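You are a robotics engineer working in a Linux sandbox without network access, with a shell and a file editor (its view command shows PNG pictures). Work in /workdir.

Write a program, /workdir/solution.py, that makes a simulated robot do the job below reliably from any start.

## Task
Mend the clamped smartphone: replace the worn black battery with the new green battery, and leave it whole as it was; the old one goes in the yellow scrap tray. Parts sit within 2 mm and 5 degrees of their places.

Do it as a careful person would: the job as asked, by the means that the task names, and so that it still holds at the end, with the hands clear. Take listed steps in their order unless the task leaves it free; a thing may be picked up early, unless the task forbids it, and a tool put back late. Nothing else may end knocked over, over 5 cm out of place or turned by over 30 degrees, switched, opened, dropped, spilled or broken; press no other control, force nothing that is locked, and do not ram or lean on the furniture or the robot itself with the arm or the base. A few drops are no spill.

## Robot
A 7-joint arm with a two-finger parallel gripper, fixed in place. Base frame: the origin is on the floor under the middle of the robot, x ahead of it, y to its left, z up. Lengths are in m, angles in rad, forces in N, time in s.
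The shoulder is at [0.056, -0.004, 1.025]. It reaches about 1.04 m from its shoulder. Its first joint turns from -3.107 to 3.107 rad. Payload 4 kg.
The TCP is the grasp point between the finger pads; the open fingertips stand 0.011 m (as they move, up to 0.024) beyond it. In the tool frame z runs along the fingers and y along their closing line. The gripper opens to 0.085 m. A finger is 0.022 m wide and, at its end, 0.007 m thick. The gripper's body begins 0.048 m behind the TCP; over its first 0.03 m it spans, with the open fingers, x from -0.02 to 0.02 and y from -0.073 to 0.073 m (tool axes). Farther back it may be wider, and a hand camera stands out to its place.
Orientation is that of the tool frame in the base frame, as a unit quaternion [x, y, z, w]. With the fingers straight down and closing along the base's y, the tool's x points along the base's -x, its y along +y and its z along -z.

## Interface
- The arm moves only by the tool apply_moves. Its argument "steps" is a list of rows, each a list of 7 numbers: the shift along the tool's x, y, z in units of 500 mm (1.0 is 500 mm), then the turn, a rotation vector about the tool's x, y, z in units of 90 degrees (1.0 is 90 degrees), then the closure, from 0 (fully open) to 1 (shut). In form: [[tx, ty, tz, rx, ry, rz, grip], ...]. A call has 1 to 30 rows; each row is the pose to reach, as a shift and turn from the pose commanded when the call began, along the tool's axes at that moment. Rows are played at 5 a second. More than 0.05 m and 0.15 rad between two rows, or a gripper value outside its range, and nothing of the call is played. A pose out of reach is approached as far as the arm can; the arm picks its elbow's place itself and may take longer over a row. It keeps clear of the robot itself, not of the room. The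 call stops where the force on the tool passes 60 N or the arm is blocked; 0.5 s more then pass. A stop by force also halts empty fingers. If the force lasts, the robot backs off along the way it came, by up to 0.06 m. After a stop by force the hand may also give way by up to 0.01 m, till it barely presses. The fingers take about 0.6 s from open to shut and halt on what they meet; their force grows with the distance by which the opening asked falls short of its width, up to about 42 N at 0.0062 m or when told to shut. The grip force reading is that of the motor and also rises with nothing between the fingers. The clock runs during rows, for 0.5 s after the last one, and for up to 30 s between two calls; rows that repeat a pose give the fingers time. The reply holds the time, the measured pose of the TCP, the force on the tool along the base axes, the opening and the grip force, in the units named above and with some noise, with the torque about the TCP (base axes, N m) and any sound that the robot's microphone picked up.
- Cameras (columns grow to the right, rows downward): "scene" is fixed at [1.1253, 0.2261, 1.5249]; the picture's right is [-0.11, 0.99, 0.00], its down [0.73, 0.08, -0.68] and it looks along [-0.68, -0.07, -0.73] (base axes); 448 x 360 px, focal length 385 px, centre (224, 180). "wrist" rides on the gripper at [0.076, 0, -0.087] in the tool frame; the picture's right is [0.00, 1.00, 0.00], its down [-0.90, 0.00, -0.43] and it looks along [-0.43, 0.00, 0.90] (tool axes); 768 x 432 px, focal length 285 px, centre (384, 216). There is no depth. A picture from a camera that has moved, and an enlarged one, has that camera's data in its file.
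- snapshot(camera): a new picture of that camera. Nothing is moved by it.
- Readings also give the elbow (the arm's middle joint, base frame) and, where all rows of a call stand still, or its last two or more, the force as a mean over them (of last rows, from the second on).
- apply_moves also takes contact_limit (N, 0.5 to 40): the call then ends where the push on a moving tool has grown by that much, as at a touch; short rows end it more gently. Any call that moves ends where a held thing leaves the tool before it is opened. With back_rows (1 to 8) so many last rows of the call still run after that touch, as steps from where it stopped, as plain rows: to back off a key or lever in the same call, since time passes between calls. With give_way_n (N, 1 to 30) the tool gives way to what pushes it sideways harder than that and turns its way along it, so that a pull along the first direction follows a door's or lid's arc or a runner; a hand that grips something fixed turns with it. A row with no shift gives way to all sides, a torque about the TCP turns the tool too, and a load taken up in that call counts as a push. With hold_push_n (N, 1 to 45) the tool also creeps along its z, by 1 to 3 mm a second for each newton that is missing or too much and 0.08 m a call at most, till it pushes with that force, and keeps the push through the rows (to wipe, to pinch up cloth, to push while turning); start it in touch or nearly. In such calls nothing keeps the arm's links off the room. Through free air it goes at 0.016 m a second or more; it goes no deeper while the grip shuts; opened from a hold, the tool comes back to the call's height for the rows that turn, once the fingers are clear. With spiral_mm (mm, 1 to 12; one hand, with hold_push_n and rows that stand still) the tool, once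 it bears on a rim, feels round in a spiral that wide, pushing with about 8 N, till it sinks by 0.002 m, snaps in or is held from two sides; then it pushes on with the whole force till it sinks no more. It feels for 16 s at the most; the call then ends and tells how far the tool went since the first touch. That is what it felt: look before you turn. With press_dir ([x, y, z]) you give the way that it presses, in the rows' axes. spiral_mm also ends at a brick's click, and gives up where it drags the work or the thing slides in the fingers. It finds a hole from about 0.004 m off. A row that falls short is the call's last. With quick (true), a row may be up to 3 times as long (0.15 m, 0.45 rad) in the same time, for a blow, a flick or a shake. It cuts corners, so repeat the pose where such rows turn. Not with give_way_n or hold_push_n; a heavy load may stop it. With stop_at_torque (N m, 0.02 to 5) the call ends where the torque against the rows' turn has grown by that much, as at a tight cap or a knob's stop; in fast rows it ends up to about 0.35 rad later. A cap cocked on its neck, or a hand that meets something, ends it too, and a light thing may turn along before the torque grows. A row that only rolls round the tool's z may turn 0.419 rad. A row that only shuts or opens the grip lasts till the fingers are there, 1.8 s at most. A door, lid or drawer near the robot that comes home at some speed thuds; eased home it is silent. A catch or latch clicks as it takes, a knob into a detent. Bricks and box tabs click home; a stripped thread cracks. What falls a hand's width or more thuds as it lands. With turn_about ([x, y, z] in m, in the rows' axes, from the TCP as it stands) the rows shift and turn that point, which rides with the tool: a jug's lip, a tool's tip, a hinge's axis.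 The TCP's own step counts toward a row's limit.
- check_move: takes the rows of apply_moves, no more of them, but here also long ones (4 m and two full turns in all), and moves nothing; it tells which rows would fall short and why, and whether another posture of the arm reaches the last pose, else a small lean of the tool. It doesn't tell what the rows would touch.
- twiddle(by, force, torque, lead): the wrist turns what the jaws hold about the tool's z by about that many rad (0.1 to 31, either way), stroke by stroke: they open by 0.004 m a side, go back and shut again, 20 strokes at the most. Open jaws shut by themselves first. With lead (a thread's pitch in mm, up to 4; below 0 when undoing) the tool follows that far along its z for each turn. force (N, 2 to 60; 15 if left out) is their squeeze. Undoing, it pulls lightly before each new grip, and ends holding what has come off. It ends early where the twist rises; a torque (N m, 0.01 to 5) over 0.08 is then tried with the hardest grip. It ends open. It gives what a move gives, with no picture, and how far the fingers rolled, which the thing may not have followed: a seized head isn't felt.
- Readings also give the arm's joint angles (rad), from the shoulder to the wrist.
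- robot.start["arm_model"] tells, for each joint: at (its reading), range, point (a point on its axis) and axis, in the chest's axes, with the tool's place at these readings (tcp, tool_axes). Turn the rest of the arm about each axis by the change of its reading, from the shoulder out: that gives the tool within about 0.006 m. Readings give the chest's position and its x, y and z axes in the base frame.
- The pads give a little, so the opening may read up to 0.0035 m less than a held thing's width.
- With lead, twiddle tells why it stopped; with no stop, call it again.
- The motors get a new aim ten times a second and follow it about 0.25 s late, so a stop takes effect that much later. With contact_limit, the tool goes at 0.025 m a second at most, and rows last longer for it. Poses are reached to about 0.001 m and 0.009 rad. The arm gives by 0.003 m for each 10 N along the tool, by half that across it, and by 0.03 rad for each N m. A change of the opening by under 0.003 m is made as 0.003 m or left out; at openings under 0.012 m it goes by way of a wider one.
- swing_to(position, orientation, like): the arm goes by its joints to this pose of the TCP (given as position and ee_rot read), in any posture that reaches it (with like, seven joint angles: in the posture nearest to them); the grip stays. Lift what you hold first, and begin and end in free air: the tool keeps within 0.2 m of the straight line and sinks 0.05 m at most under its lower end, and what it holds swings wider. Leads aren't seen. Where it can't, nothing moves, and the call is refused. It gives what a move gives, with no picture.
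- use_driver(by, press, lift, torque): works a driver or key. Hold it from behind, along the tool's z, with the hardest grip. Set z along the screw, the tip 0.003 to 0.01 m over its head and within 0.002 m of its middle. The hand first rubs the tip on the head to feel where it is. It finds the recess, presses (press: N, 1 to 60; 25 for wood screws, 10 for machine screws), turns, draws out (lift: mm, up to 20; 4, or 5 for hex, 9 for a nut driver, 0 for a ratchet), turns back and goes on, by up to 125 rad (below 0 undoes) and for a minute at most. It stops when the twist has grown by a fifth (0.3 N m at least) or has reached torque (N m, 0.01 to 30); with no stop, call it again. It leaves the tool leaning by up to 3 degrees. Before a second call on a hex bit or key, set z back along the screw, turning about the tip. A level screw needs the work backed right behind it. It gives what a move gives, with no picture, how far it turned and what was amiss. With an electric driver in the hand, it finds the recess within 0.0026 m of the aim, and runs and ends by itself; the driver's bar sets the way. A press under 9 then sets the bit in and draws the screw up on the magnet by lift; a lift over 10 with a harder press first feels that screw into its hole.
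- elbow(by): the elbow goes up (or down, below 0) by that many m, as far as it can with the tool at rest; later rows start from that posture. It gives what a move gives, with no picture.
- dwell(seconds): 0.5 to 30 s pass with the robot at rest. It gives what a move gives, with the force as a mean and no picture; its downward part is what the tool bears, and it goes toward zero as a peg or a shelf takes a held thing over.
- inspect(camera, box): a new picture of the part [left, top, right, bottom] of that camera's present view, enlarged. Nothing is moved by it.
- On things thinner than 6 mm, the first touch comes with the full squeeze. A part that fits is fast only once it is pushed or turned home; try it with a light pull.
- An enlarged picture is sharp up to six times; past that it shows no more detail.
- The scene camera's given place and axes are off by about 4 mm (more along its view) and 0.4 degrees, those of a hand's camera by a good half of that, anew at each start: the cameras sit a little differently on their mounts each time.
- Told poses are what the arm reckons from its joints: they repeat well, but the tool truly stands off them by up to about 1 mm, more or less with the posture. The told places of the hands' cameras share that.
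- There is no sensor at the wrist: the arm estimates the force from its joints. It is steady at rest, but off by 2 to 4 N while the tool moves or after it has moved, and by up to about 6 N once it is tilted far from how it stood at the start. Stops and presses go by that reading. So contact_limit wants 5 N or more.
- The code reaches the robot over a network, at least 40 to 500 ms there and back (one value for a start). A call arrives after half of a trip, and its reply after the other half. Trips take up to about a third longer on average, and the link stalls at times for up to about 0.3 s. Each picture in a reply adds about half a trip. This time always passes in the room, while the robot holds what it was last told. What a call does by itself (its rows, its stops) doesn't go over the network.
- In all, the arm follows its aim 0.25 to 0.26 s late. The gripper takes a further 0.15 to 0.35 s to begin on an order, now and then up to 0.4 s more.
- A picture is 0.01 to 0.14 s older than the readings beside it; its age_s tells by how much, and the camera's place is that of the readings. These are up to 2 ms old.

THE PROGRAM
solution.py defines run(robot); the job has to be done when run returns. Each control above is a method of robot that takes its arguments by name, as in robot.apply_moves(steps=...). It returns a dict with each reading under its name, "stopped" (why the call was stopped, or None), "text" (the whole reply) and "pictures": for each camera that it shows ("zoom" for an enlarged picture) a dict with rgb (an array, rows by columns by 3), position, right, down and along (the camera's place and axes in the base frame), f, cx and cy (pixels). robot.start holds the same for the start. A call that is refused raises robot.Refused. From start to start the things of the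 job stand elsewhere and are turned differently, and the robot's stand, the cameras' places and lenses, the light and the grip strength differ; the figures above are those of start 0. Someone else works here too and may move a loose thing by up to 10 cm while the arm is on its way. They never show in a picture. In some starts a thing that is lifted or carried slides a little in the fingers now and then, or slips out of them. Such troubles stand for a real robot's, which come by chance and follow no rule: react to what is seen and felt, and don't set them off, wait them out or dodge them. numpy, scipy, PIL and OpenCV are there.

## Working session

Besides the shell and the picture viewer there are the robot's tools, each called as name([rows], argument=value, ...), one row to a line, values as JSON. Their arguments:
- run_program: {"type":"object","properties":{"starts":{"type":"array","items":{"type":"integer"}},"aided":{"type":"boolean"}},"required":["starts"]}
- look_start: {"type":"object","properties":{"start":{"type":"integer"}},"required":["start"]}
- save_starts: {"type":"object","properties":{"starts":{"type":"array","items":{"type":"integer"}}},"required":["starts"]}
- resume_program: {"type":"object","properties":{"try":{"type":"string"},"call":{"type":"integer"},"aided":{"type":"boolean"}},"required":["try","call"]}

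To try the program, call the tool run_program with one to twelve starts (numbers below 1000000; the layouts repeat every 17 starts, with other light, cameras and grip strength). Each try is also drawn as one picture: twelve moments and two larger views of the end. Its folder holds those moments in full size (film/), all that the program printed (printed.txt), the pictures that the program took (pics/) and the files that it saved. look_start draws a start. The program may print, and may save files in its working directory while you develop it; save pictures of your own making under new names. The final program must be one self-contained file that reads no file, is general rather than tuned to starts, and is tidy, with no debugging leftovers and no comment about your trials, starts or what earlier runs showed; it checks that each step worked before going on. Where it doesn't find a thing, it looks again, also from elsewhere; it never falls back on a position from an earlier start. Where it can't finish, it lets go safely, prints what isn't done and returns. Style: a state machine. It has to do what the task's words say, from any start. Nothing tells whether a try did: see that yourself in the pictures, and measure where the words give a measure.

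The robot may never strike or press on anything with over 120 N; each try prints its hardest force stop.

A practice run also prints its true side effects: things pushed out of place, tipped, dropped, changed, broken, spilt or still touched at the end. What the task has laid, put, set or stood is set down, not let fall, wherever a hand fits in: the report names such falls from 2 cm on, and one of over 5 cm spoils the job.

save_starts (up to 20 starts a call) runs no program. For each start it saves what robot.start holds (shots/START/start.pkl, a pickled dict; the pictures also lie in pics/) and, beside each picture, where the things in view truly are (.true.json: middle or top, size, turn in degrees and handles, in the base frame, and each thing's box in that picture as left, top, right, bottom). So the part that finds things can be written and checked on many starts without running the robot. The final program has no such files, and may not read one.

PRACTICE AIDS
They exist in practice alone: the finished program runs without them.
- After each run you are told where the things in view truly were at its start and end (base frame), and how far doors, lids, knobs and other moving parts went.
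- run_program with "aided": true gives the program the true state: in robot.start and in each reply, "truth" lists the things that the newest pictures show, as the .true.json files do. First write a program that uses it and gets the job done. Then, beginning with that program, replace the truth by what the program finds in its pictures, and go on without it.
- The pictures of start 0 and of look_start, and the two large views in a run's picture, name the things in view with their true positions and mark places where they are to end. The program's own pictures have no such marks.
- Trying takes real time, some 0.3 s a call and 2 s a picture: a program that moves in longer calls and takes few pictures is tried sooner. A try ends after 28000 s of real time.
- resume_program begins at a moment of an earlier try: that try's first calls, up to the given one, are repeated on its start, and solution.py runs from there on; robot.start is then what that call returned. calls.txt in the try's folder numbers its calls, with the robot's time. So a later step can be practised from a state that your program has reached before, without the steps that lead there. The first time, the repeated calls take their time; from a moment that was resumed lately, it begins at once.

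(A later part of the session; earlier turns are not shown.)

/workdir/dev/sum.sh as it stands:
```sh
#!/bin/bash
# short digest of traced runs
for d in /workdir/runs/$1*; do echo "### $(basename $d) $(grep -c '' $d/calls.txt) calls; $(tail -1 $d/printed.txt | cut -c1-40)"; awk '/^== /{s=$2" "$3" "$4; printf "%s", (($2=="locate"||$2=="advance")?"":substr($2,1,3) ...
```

run_program(starts=[145,162,179,196,142,159], aided=true)

```text
start 145: the program ran to its end; ended at 494 s after 419 calls; force stops 0; side effects: none; picture: runs/039_start145/film.png
truly, at the start (base frame, m): new green battery middle [0.55, 0.254, 0.764], turned -31.0 degrees; phone back cover middle [0.456, 0.371, 0.797], turned -45.0 degrees; yellow scrap tray top [0.632, 0.178, 0.766], turned -48.0 degrees; white phone middle [0.456, 0.612, 0.764], turned 45.0 degrees
truly, at the end (base frame, m): phone back cover middle [0.456, 0.371, 0.797], turned -45.0 degrees; worn black battery middle [0.633, 0.179, 0.768], turned -48.0 degrees; yellow scrap tray top [0.632, 0.178, 0.766], turned -48.0 degrees; scrap tray middle [0.632, 0.178, 0.772], turned -48.0 degrees; phone leaflet middle [0.798, 0.018, 0.829], turned -46.0 degrees; screen cloth middle [0.92, 0.21, 0.761], its own corners [[0.812, 0.208, 0.761], [0.919, 0.106, 0.761], [1.023, 0.21, 0.761], [0.916, 0.312, 0.761]], 100% lying open; water bottle cap middle [1.008, 0.096, 0.927], turned -45.0 degrees; water bottle middle [1.008, 0.096, 0.846], turned -45.0 degrees; UV lamp drawer middle [0.909, 0.464, 0.78], slid to 0.0 (shut 0.0, open 0.165); UV curing lamp middle [0.933, 0.488, 0.812], turned -45.0 degrees
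truly, parts that move: warming plate switch turns from -14 (shut) to 14 (open) degrees: -14 at the start, -14 to -14 on the way, -14 at the end; warming plate dial turns from 0 (shut) to 180 (open) degrees: 0 at the start, 0 to 0 on the way, 0 at the end; tester contact lid turns from 0 (shut) to 105 (open) degrees: -0 at the start, -0 to -0 on the way, -0 at the end; tester charge key slides from 0 (shut) to 1 (open) mm: -0 at the start, -0 to -0 on the way, -0 at the end; battery tester switch turns from -14 (shut) to 14 (open) degrees: -14 at the start, -14 to -14 on the way, -14 at the end; UV lamp drawer slides from 0 (shut) to 165 (open) mm: 0 at the start, 0 to 0 on the way, 0 at the end; ultrasonic bath start key slides from 0 (shut) to 1 (open) mm: -0 at the start, -0 to -0 on the way, -0 at the end; bit case lid turns from 0 (shut) to 120 (open) degrees: -0 at the start, -0 to -0 on the way, -0 at the end
Done: the new battery is in, the phone is whole, the worn battery is in the scrap tray.

start 162: the program ran to its end; ended at 512 s after 409 calls; force stops 0; side effects: none; picture: runs/039_start162/film.png
truly, at the start (base frame, m): new green battery middle [0.55, 0.254, 0.764], turned -31.0 degrees; phone back cover middle [0.456, 0.371, 0.797], turned -45.0 degrees; yellow scrap tray top [0.632, 0.178, 0.766], turned -48.0 degrees; scrap tray middle [0.632, 0.178, 0.772], turned -48.0 degrees
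truly, at the end (base frame, m): phone back cover middle [0.456, 0.371, 0.797], turned -45.0 degrees; worn black battery middle [0.633, 0.178, 0.768], turned -48.0 degrees; yellow scrap tray top [0.632, 0.178, 0.766], turned -48.0 degrees; scrap tray middle [0.632, 0.178, 0.772], turned -48.0 degrees; phone leaflet middle [0.798, 0.018, 0.829], turned -46.0 degrees; screen cloth middle [0.92, 0.21, 0.761], its own corners [[0.812, 0.208, 0.761], [0.919, 0.106, 0.761], [1.023, 0.21, 0.761], [0.916, 0.312, 0.761]], 100% lying open; water bottle cap middle [1.008, 0.096, 0.927], turned -45.0 degrees; water bottle middle [1.008, 0.096, 0.846], turned -45.0 degrees; UV lamp drawer middle [0.909, 0.464, 0.78], slid to 0.0 (shut 0.0, open 0.165); UV curing lamp middle [0.933, 0.488, 0.812], turned -45.0 degrees
truly, parts that move: battery tester switch turns from -14 (shut) to 14 (open) degrees: -14 at the start, -14 to -14 on the way, -14 at the end; warming plate switch turns from -14 (shut) to 14 (open) degrees: -14 at the start, -14 to -14 on the way, -14 at the end; warming plate dial turns from 0 (shut) to 180 (open) degrees: 0 at the start, 0 to 0 on the way, 0 at the end; tester contact lid turns from 0 (shut) to 105 (open) degrees: -0 at the start, -0 to -0 on the way, -0 at the end; tester charge key slides from 0 (shut) to 1 (open) mm: -0 at the start, -0 to -0 on the way, -0 at the end; UV lamp drawer slides from 0 (shut) to 165 (open) mm: 0 at the start, 0 to 0 on the way, 0 at the end; UV lamp start key slides from 0 (shut) to 1 (open) mm: -0 at the start, -0 to -0 on the way, -0 at the end; bit case lid turns from 0 (shut) to 120 (open) degrees: -0 at the start, -0 to -0 on the way, -0 at the end
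Done: the new battery is in, the phone is whole, the worn battery is in the scrap tray.

start 179: the program ran to its end; ended at 491 s after 414 calls; force stops 0; side effects: none; picture: runs/039_start179/film.png
truly, at the start (base frame, m): new green battery middle [0.55, 0.254, 0.764], turned -31.0 degrees; phone back cover middle [0.456, 0.371, 0.797], turned -45.0 degrees; yellow scrap tray top [0.632, 0.178, 0.766], turned -48.0 degrees; scrap tray middle [0.632, 0.178, 0.772], turned -48.0 degrees
truly, at the end (base frame, m): phone back cover middle [0.456, 0.371, 0.797], turned -45.0 degrees; worn black battery middle [0.632, 0.178, 0.768], turned -48.0 degrees; yellow scrap tray top [0.632, 0.178, 0.766], turned -48.0 degrees; scrap tray middle [0.632, 0.178, 0.772], turned -48.0 degrees; phone leaflet middle [0.798, 0.018, 0.829], turned -46.0 degrees; screen cloth middle [0.92, 0.21, 0.761], its own corners [[0.812, 0.208, 0.761], [0.919, 0.106, 0.761], [1.023, 0.21, 0.761], [0.916, 0.312, 0.761]], 100% lying open; battery tester switch middle [0.719, 0.507, 0.786], turned to -14.0 degrees (shut -14.0, open 14.0); water bottle middle [1.008, 0.096, 0.846], turned -45.0 degrees; UV lamp drawer middle [0.909, 0.464, 0.78], slid to 0.0 (shut 0.0, open 0.165); UV curing lamp middle [0.933, 0.488, 0.812], turned -45.0 degrees
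truly, parts that move: tester charge key slides from 0 (shut) to 1 (open) mm: -0 at the start, -0 to -0 on the way, -0 at the end; battery tester switch turns from -14 (shut) to 14 (open) degrees: -14 at the start, -14 to -14 on the way, -14 at the end; warming plate switch turns from -14 (shut) to 14 (open) degrees: -14 at the start, -14 to -14 on the way, -14 at the end; warming plate dial turns from 0 (shut) to 180 (open) degrees: 0 at the start, 0 to 0 on the way, 0 at the end; tester contact lid turns from 0 (shut) to 105 (open) degrees: -0 at the start, -0 to -0 on the way, -0 at the end; UV lamp drawer slides from 0 (shut) to 165 (open) mm: 0 at the start, 0 to 0 on the way, 0 at the end; UV lamp start key slides from 0 (shut) to 1 (open) mm: -0 at the start, -0 to -0 on the way, -0 at the end
Done: the new battery is in, the phone is whole, the worn battery is in the scrap tray.

start 196: the program ran to its end; ended at 541 s after 491 calls; force stops 0; side effects: none; picture: runs/039_start196/film.png
truly, at the start (base frame, m): new green battery middle [0.55, 0.254, 0.764], turned -31.0 degrees; phone back cover middle [0.456, 0.371, 0.797], turned -45.0 degrees; yellow scrap tray top [0.632, 0.178, 0.766], turned -48.0 degrees; scrap tray middle [0.632, 0.178, 0.772], turned -48.0 degrees; phone leaflet middle [0.798, 0.018, 0.829], turned -46.0 degrees
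truly, at the end (base frame, m): phone back cover middle [0.456, 0.371, 0.797], turned -45.0 degrees; worn black battery middle [0.632, 0.179, 0.768], turned -48.0 degrees; yellow scrap tray top [0.632, 0.178, 0.766], turned -48.0 degrees; scrap tray middle [0.632, 0.178, 0.772], turned -48.0 degrees; phone leaflet middle [0.798, 0.018, 0.829], turned -46.0 degrees; screen cloth middle [0.92, 0.21, 0.761], its own corners [[0.812, 0.208, 0.761], [0.919, 0.106, 0.761], [1.023, 0.21, 0.761], [0.916, 0.312, 0.761]], 100% lying open; battery tester switch middle [0.719, 0.507, 0.786], turned to -14.0 degrees (shut -14.0, open 14.0); water bottle cap middle [1.008, 0.096, 0.927], turned -45.0 degrees; tester charge key middle [0.692, 0.536, 0.786], slid to -0.0 (shut 0.0, open 0.001); water bottle middle [1.008, 0.096, 0.846], turned -45.0 degrees; UV lamp drawer middle [0.909, 0.464, 0.78], slid to 0.0 (shut 0.0, open 0.165); UV curing lamp middle [0.933, 0.488, 0.812], turned -45.0 degrees
truly, parts that move: tester charge key slides from 0 (shut) to 1 (open) mm: -0 at the start, -0 to -0 on the way, -0 at the end; battery tester switch turns from -14 (shut) to 14 (open) degrees: -14 at the start, -14 to -14 on the way, -14 at the end; tester contact lid turns from 0 (shut) to 105 (open) degrees: -0 at the start, -0 to -0 on the way, -0 at the end; warming plate switch turns from -14 (shut) to 14 (open) degrees: -14 at the start, -14 to -14 on the way, -14 at the end; UV lamp drawer slides from 0 (shut) to 165 (open) mm: 0 at the start, 0 to 0 on the way, 0 at the end; UV lamp start key slides from 0 (shut) to 1 (open) mm: -0 at the start, -0 to -0 on the way, -0 at the end
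coil plate: it slipped out of the fingers
coil plate: it slipped out of the fingers
Done: the new battery is in, the phone is whole, the worn battery is in the scrap tray.

start 142: the program ran to its end; ended at 530 s after 453 calls; force stops 0; side effects: none; picture: runs/039_start142/film.png
truly, at the start (base frame, m): new green battery middle [0.654, 0.299, 0.764], turned -58.0 degrees; phone back cover middle [0.562, 0.407, 0.797], turned -45.0 degrees; yellow scrap tray top [0.738, 0.2, 0.766], turned -46.0 degrees
truly, at the end (base frame, m): phone back cover middle [0.562, 0.407, 0.797], turned -45.0 degrees; worn black battery middle [0.738, 0.201, 0.768], turned -46.0 degrees; yellow scrap tray top [0.738, 0.2, 0.766], turned -46.0 degrees; scrap tray middle [0.738, 0.2, 0.772], turned -46.0 degrees; phone leaflet middle [0.909, 0.063, 0.829], turned -45.0 degrees; screen cloth middle [1.026, 0.245, 0.761], its own corners [[0.918, 0.243, 0.761], [1.025, 0.141, 0.761], [1.129, 0.246, 0.761], [1.022, 0.347, 0.761]], 100% lying open; water bottle cap middle [1.114, 0.131, 0.927], turned -45.0 degrees; water bottle middle [1.114, 0.131, 0.846], turned -45.0 degrees; UV lamp drawer middle [1.015, 0.499, 0.78], slid to 0.0 (shut 0.0, open 0.165)
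truly, parts that move: tester charge key slides from 0 (shut) to 1 (open) mm: -0 at the start, -0 to -0 on the way, -0 at the end; battery tester switch turns from -14 (shut) to 14 (open) degrees: -14 at the start, -14 to -14 on the way, -14 at the end; UV lamp start key slides from 0 (shut) to 1 (open) mm: -0 at the start, -0 to -0 on the way, -0 at the end; UV lamp drawer slides from 0 (shut) to 165 (open) mm: 0 at the start, 0 to 0 on the way, 0 at the end
Done: the new battery is in, the phone is whole, the worn battery is in the scrap tray.

start 159: the program ran to its end; ended at 662 s after 446 calls; force stops 0; side effects: none; picture: runs/039_start159/film.png
truly, at the start (base frame, m): new green battery middle [0.654, 0.299, 0.764], turned -58.0 degrees; phone back cover middle [0.562, 0.407, 0.797], turned -45.0 degrees; yellow scrap tray top [0.738, 0.2, 0.766], turned -46.0 degrees; scrap tray middle [0.738, 0.2, 0.772], turned -46.0 degrees
truly, at the end (base frame, m): phone back cover middle [0.562, 0.407, 0.797], turned -45.0 degrees; worn black battery middle [0.747, 0.208, 0.768], turned -50.0 degrees; yellow scrap tray top [0.738, 0.2, 0.766], turned -46.0 degrees; scrap tray middle [0.738, 0.2, 0.772], turned -46.0 degrees; phone leaflet middle [0.909, 0.063, 0.829], turned -45.0 degrees; screen cloth middle [1.026, 0.245, 0.761], its own corners [[0.918, 0.243, 0.761], [1.025, 0.141, 0.761], [1.129, 0.246, 0.761], [1.022, 0.347, 0.761]], 100% lying open; battery tester switch middle [0.825, 0.543, 0.786], turned to -14.0 degrees (shut -14.0, open 14.0); tester charge key middle [0.798, 0.571, 0.786], slid to -0.0 (shut 0.0, open 0.001); water bottle middle [1.114, 0.131, 0.846], turned -45.0 degrees; UV lamp drawer middle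 [1.015, 0.499, 0.78], slid to 0.0 (shut 0.0, open 0.165)
truly, parts that move: tester charge key slides from 0 (shut) to 1 (open) mm: -0 at the start, -0 to -0 on the way, -0 at the end; battery tester switch turns from -14 (shut) to 14 (open) degrees: -14 at the start, -14 to -14 on the way, -14 at the end; UV lamp start key slides from 0 (shut) to 1 (open) mm: -0 at the start, -0 to -0 on the way, -0 at the end; UV lamp drawer slides from 0 (shut) to 165 (open) mm: 0 at the start, 0 to 0 on the way, 0 at the end
coil plate: it slipped out of the fingers
worn battery: it slipped out of the fingers
Done: the new battery is in, the phone is whole, the worn battery is in the scrap tray.
```

```bash
cd /workdir; dev/sum.sh 039; for d in runs/039*; do echo $d; grep -E "TRUE (new|green|worn|coil|battery conn|phone back)" $d/trace.txt | tac | awk '{k=$2$3; if(!(k in s)){s[k]=1; print}}'; done
```

```text
### 039_start142 453 calls; Done: the new battery is in, the phone i
surbc ASIDE grawb lifwb laywb granb lifnb laynb granb lifnb insnb prenb gract lifct insct prect gracp lifcp inscp precp grabc lifbc insbc laybc grabc lifbc insbc prebc 
### 039_start145 419 calls; Done: the new battery is in, the phone i
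surbc ASIDE grawb lifwb laywb granb lifnb {unseen} laynb granb lifnb insnb prenb CLOSE 
### 039_start159 446 calls; Done: the new battery is in, the phone i
surbc grabc lifbc laybc gracp lifcp laycp [it slipped out of the fingers] reccp gracp lifcp laycp gract lifct layct grawb lifwb laywb [it slipped out of the fingers] recwb granb lifnb {unseen} laynb granb lifnb insnb prenb CLOSE 
### 039_start162 409 calls; Done: the new battery is in, the phone i
surbc ASIDE grawb lifwb laywb granb lifnb {unseen} laynb granb lifnb insnb prenb CLOSE 
### 039_start179 414 calls; Done: the new battery is in, the phone i
surbc ASIDE grawb lifwb laywb granb lifnb laynb granb lifnb insnb prenb CLOSE 
### 039_start196 491 calls; Done: the new battery is in, the phone i
surbc ASIDE grawb lifwb laywb granb lifnb laynb granb lifnb insnb prenb gract lifct insct prect gracp lifcp inscp [it slipped out of the fingers] reccp gracp lifcp laycp gracp lifcp inscp [it slipped out of the fingers] reccp precp grabc lifbc insbc prebc 
runs/039_start142
      TRUE phone back cover (0.5 0.2 24.1 | 0.0 0.0 -0.0) tilt 0
      TRUE battery connector (-20.7 0.2 27.1 | 0.0 0.0 -0.0) tilt 0
      TRUE new green battery (18.2 0.9 24.1 | 0.0 0.0 -0.0) tilt 0
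      TRUE worn black battery (270.6 -21.3 4.1 | 0.0 0.0 -1.0) tilt 0
runs/039_start145
      TRUE phone back cover (-0.3 -0.0 23.9 | 0.0 -0.0 0.0) tilt 0
      TRUE battery connector (-21.5 -0.0 26.9 | 0.0 -0.0 0.0) tilt 0
      TRUE new green battery (16.7 -0.0 23.9 | 0.0 -0.0 0.0) tilt 0
      TRUE worn black battery (260.7 -10.6 3.9 | 0.0 -0.0 -3.0) tilt 0
runs/039_start159
      TRUE phone back cover (0.0 0.2 23.8 | 0.0 -0.0 0.0) tilt 0
      TRUE battery connector (-21.2 0.2 26.8 | 0.0 -0.0 0.0) tilt 0
      TRUE new green battery (17.7 0.9 23.8 | 0.0 -0.0 0.0) tilt 0
      TRUE worn black battery (271.6 -9.6 3.8 | 0.0 -0.0 -5.0) tilt 0
runs/039_start162
      TRUE phone back cover (0.9 0.1 23.8 | 0.0 0.0 -0.0) tilt 0
      TRUE battery connector (-20.4 0.1 26.8 | 0.0 0.0 -0.0) tilt 0
      TRUE new green battery (17.8 0.1 23.8 | 0.0 0.0 -0.0) tilt 0
      TRUE worn black battery (262.5 -11.3 3.8 | 0.0 0.0 -3.0) tilt 0
runs/039_start179
      TRUE phone back cover (-0.3 0.3 24.3 | 0.0 -0.0 0.0) tilt 0
      TRUE battery connector (-21.5 0.3 27.3 | 0.0 -0.0 0.0) tilt 0
      TRUE new green battery (17.4 1.0 24.3 | 0.0 -0.0 0.0) tilt 0
      TRUE worn black battery (260.6 -11.5 4.3 | 0.0 -0.0 -3.0) tilt 0
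runs/039_start196
      TRUE phone back cover (0.9 0.1 24.4 | 0.0 0.0 -0.1) tilt 0
      TRUE battery connector (-20.3 0.2 27.4 | 0.0 0.0 -0.1) tilt 0
      TRUE new green battery (17.9 0.1 24.4 | 0.0 0.0 -0.1) tilt 0
      TRUE worn black battery (261.1 -11.8 4.4 | 0.0 0.0 -3.1) tilt 0
```

View /workdir/runs/039_start159/film.png

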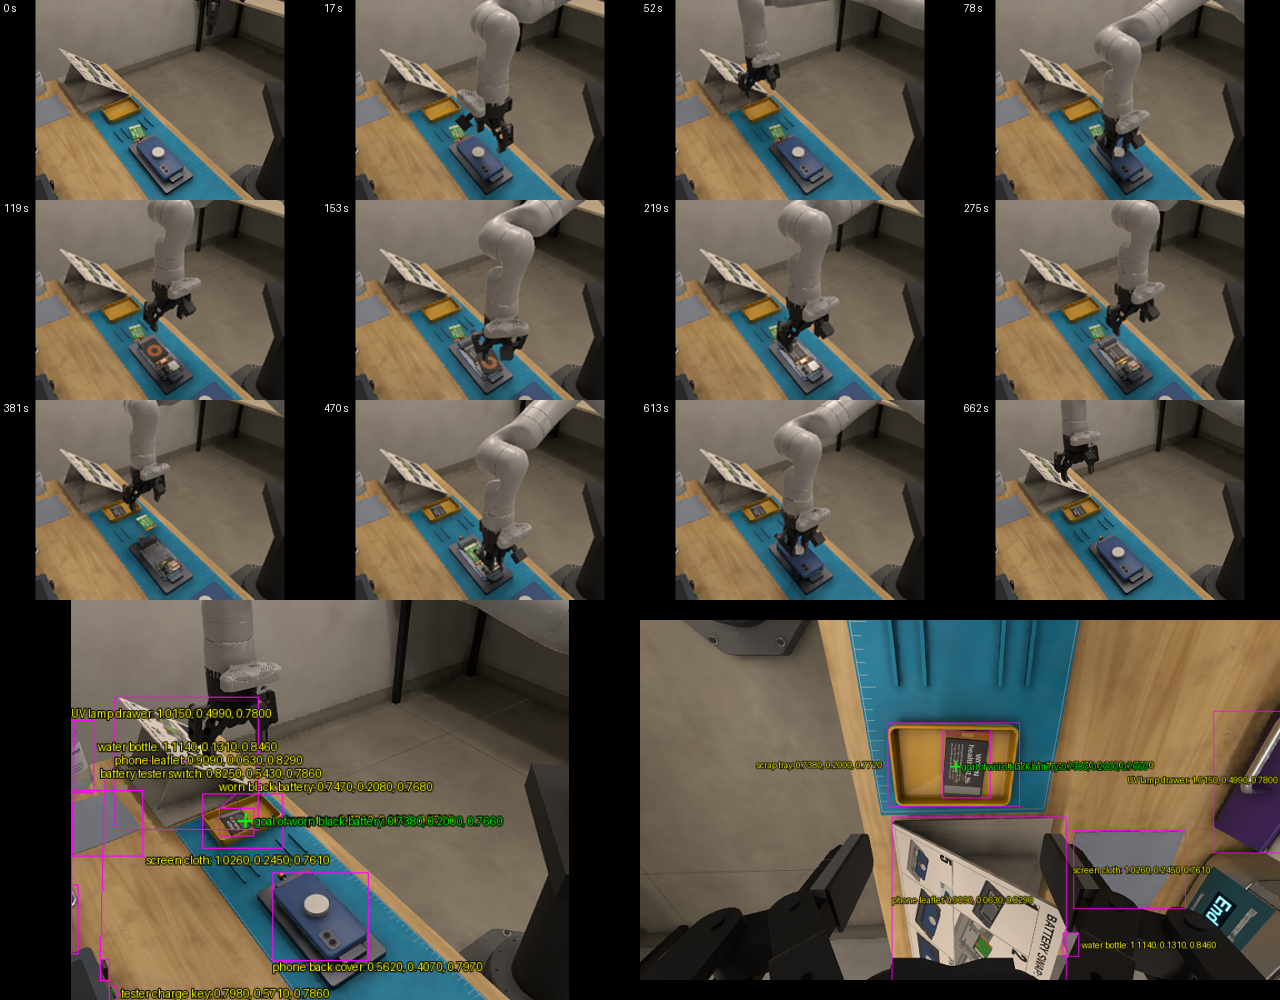

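```bash
cd /workdir; grep -n -B16 -A22 "== insert back" runs/039_start142/trace.txt | head -60 | cut -c1-170; grep -n -B3 -A16 "== lay worn" runs/039_start159/trace.txt | cut -c1-170
```

```text
581-== grasp back cover t=423.7 call=367
582-  plan ('(-179.5 -14.1 34.0 | -0.0 -0.0 -90.1)', 35.6, np.float64(43.6), np.float64(4.39)) 0.0s
583-    mv (-179.1 -14.1 79.9 | -0.0 0.4 -90.1) e [ 0.2  0.  -0.1] F [ 0 -2  1] w 44.0 gf 0
584-    mv (-179.6 -14.3 54.2 | -0.1 -0.0 -90.0) e [-0.1 -0.2  0.1] F [ 0 -1  0] w 44.0 gf 0
585-    mv (-179.4 -14.2 54.3 | -0.1 -0.0 -90.0) e [ 0.1 -0.1  0.2] F [ 0 -1  1] w 44.0 gf 0
586-     fit back cover 1 (-179.4 -10.1 -0.2 | 0.2 -0.0 -90.1) -> (-179.8 -10.2 0.1 | -0.4 -0.0 -90.2) q 1.00
587-    mv (-179.5 -13.9 33.8 | -0.1 -0.0 -90.0) e [ 0.   0.1 -0.1] F [0 0 2] w 44.0 gf 0
588-  lowered gap -0.14
589-    mv (-179.4 -13.8 34.0 | -0.1 -0.0 -90.0) e [0.1 0.2 0.1] F [0 0 2] w 35.2 gf 18
590-    mv (-179.3 -13.9 34.0 | -0.1 -0.0 -90.0) e [0.2 0.1 0.1] F [0 0 2] w 35.2 gf 39
591-== lift back cover t=435.7 call=375
592-    mv (-179.3 -14.3 40.0 | -0.1 -0.0 -90.0) e [ 0.1 -0.2  0. ] F [ 0 -2  0] w 35.2 gf 39
593-      TRUE phone back cover (-179.1 -11.0 6.1 | -0.0 -0.0 -90.0) tilt 0
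594-     fit back cover 1 (-179.3 -10.6 5.6 | 0.2 -0.0 -90.1) -> (-179.6 -10.6 5.7 | -0.3 0.4 -90.3) q 0.92
595-     fit back cover 1 (-179.6 -10.6 5.7 | -0.3 0.4 -90.3) -> (-179.7 -10.6 5.7 | -0.5 0.5 -90.3) q 0.89
596-  held True part (-179.7 -10.6 5.7 | -0.5 0.5 -90.3) offset [-0.21  0.08 -0.13] [-0.6 -0.1 -0.3]
597:== insert back cover t=438.2 call=378
598-    mv (-179.4 -14.0 75.9 | -0.1 -0.0 -90.0) e [0.  0.1 0.5] F [-1 -1  0] w 35.2 gf 39
599-    mv (3.4 -0.9 74.9 | 1.1 0.1 0.0) e [-0.3 -0.5 -0.2] F [-1 -1  1] w 35.2 gf 39
600-    mv (3.9 -0.4 71.5 | 1.3 -0.2 0.0) e [ 0.  -0.2  0.3] F [-1 -1  1] w 35.2 gf 39
601-      TRUE phone back cover (0.5 0.2 27.1 | 0.0 0.0 -0.0) tilt 3
602-     fit back cover 1 (0.1 0.0 37.3 | 0.7 -0.1 -0.3) -> (0.4 0.5 30.9 | 1.3 -2.7 -0.1) q 0.96
603-     fit back cover 1 (0.4 0.5 30.9 | 1.3 -2.7 -0.1) -> (0.4 0.6 30.9 | 1.4 -2.7 -0.0) q 0.96
604-  held True part (0.4 0.6 30.9 | 1.4 -2.7 -0.0) offset [1.38 0.13 6.02] [ 0.1  2.5 -0. ]
605-== lay back cover t=444.5 call=383
606-    mv (3.3 0.1 82.2 | 1.3 -0.2 0.0) e [-0.6  0.3  0.7] F [-1 -1 -2] w 35.2 gf 39
607-    mv (-179.6 -15.0 81.1 | 1.9 2.0 -89.7) e [ 0.2  0.3 -0.2] F [ 0 -2  0] w 35.2 gf 39
608-    mv (-179.9 -15.3 68.1 | 2.0 2.1 -89.7) e [-0.   0.1  0.8] F [-1  0  1] w 35.2 gf 39
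609-      TRUE phone back cover (-179.8 -10.3 27.1 | -0.0 -0.0 -90.0) tilt 0
610-     fit back cover 1 (-180.1 -10.7 26.8 | 0.1 -0.1 -89.8) -> (-180.7 -10.5 27.2 | -0.2 0.3 -89.8) q 0.88
611-     fit back cover 1 (-180.7 -10.5 27.2 | -0.2 0.3 -89.8) -> (-180.8 -10.5 27.3 | -0.5 0.5 -89.8) q 0.86
612-  held True part (-180.8 -10.5 27.3 | -0.5 0.5 -89.8) offset [1.47 0.28 5.59] [-0.7  2.4 -0.1]
613-    mv (-180.3 -15.9 67.1 | 2.4 1.3 -89.6) e [-0.6 -0.4 -0.2] F [ 0 -1  1] w 35.2 gf 39
614-    mv (-179.8 -15.9 40.4 | 2.5 1.3 -89.7) e [-0.1 -0.5  0. ] F [-1 -2  1] w 35.2 gf 39 stopped in row 17: the force on the tool changed by as much as was ask
615-  lowered gap 0.55
616-    mv (-179.8 -15.9 40.4 | 2.3 1.4 -89.7) e [-0.1 -0.5  0. ] F [ 0 -2  0] w 42.0 gf 0
617-    mv (-180.5 -15.3 60.9 | 2.4 1.4 -89.7) e [-0.5  0.1  0.3] F [ 0 -2 -1] w 42.0 gf 0
618-== locate back cover t=458.3 call=392 [ 0.9  1.  -0.1  1.1  0.1  1.1 -0.2]
619-    mv (-180.5 -14.9 95.2 | 2.4 1.4 -89.6) e [-0.5  0.5  0.2] F [1 0 0] w 42.0 gf 0
--
628-  plan ('(-180.1 -14.9 34.0 | -0.0 -0.0 -89.6)', 35.6, np.float64(43.6), np.float64(4.39)) 0.0s
629-    mv (-180.4 -14.2 80.2 | 0.2 0.2 -89.8) e [-0.2  0.5  0.1] F [0 0 0] w 43.5 gf 0
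630-    mv (-180.2 -15.2 54.0 | 0.1 -0.2 -89.5) e [-0.  -0.3 -0. ] F [ 0 -1  0] w 43.5 gf 0
631-    mv (-180.0 -15.2 54.1 | 0.1 -0.2 -89.5) e [ 0.1 -0.3  0.1] F [0 0 0] w 43.5 gf 0
632-     fit back cover 1 (-180.2 -10.9 -0.2 | 0.1 -0.0 -89.6) -> (-180.2 -10.9 -0.1 | -0.4 -0.1 -89.7) q 1.00
633-    mv (-180.0 -14.9 33.6 | 0.1 -0.2 -89.5) e [ 0.2 -0.1 -0.4] F [ 1 -2  2] w 43.5 gf 0
634-  lowered gap -0.37
635-    mv (-180.1 -14.8 33.9 | 0.1 -0.2 -89.5) e [ 0.1 -0.  -0.4] F [ 1 -2  2] w 43.5 gf 0
636-    mv (-180.2 -14.7 34.1 | 0.1 -0.4 -89.5) e [ 0.   0.  -0.2] F [ 1 -2  1] w 35.2 gf 18
637-    mv (-180.1 -14.8 34.1 | 0.1 -0.4 -89.5) e [ 0.1 -0.  -0.2] F [ 1 -2  2] w 35.2 gf 39
638-== lift back cover t=478.9 call=408
639-    mv (-180.2 -14.7 40.2 | 0.1 -0.4 -89.5) e [-0.   0.1 -0.1] F [ 1 -1  0] w 35.2 gf 39
640-      TRUE phone back cover (-180.5 -11.0 5.1 | -0.0 -0.0 -90.0) tilt 0
641-     fit back cover 1 (-180.1 -10.9 5.6 | 0.1 -0.0 -89.6) -> (-180.5 -11.0 5.6 | -0.3 0.3 -89.8) q 0.88
642-     fit back cover 1 (-180.5 -11.0 5.6 | -0.3 0.3 -89.8) -> (-180.5 -11.0 5.6 | -0.5 0.5 -89.8) q 0.88
643-  held True part (-180.5 -11.0 5.6 | -0.5 0.5 -89.8) offset [-0.2  -0.08  0.08] [-0.9 -0.1 -0.3]
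644:== insert back cover t=481.4 call=411
645-    mv (-180.0 -14.6 76.0 | 0.1 -0.4 -89.5) e [0.1 0.1 0.4] F [ 0 -2  1] w 35.2 gf 39
646-    mv (4.1 -0.6 75.3 | 1.4 0.1 0.2) e [ 0.1 -0.1 -0.1] F [0 0 1] w 35.2 gf 38
647-    mv (4.3 -0.3 71.1 | 1.4 -0.0 0.0) e [ 0.4  0.1 -0.3] F [ 0 -2  2] w 35.2 gf 39
420-     fit worn battery 1 (17.7 0.3 28.9 | 0.2 0.4 0.0) -> (17.2 0.3 29.5 | 0.2 -0.2 0.1) q 0.84
421-     fit worn battery 1 (17.2 0.3 29.5 | 0.2 -0.2 0.1) -> (17.2 0.3 29.5 | 0.2 -0.2 0.1) q 0.84
422-  held True part (17.2 0.3 29.5 | 0.2 -0.2 0.1) offset [-0.07  0.05  0.01] [0.1 0.2 0.1]
423:== lay worn battery t=295.6 call=197
424-    mv (17.2 -0.4 63.5 | 0.1 0.0 -0.0) e [-0.1 -0.5  0.1] F [2 2 0] w 44.1 gf 39
425-    mv (270.5 -21.7 63.4 | 0.2 0.4 -1.1) e [0. 0. 0.] F [0 1 1] w 33.1 gf 0 stopped in row 11: the held thing left the tool; the commanded pose is
426-!! MISHAP it slipped out of the fingers
427-== recover worn battery t=300.8 call=199
428-    mv (270.4 -21.7 63.3 | 0.2 0.3 -1.0) e [-0.1 -0.1 -0.1] F [0 1 1] w 40.0 gf 0
429-    mv (269.9 -21.9 93.1 | 0.1 0.4 -1.0) e [-0.4 -0.1 -0.2] F [1 0 0] w 40.0 gf 0
430-== locate worn battery t=303.6 call=201 [ 0.2  1.2 -0.3  0.4  0.3  1.5  2. ]
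431-    mv (267.2 -78.3 94.6 | 0.2 0.2 -0.2) e [-0.  -0.1 -0.3] F [2 1 1] w 85.3 gf 0
432-      TRUE worn black battery (271.6 -9.6 3.8 | 0.0 -0.0 -5.0) tilt 0
433-    mv (267.1 -28.3 95.1 | -0.2 -0.2 0.4) e [-0.1 -0.1  0.1] F [2 0 2] w 85.3 gf 0
434-     fit scrap tray 1 (270.6 -22.0 -0.1 | -0.0 0.0 -1.1) -> (270.4 -22.0 -0.1 | -0.0 0.0 -1.2) q 0.93
435-     fit scrap tray 2 (270.4 -22.0 -0.1 | -0.0 0.0 -1.2) -> (270.5 -21.9 -0.1 | -0.0 0.0 -1.2) q 0.91
436-     fit scrap tray 1 (270.6 -22.0 -0.1 | -0.0 -0.0 -180.0) -> (270.4 -21.9 -0.1 | 0.0 0.0 178.8) q 0.89
437-     fit scrap tray 2 (270.4 -21.9 -0.1 | 0.0 0.0 178.8) -> (270.5 -21.9 -0.1 | 0.0 0.0 178.9) q 0.90
438-     fit scrap tray 1 (270.6 -22.0 -0.1 | 0.0 -0.0 0.0) -> (270.4 -22.0 -0.1 | -0.0 0.0 -1.2) q 0.93
439-     fit scrap tray 2 (270.4 -22.0 -0.1 | -0.0 0.0 -1.2) -> (270.5 -21.9 -0.1 | -0.0 0.0 -1.2) q 0.91
```

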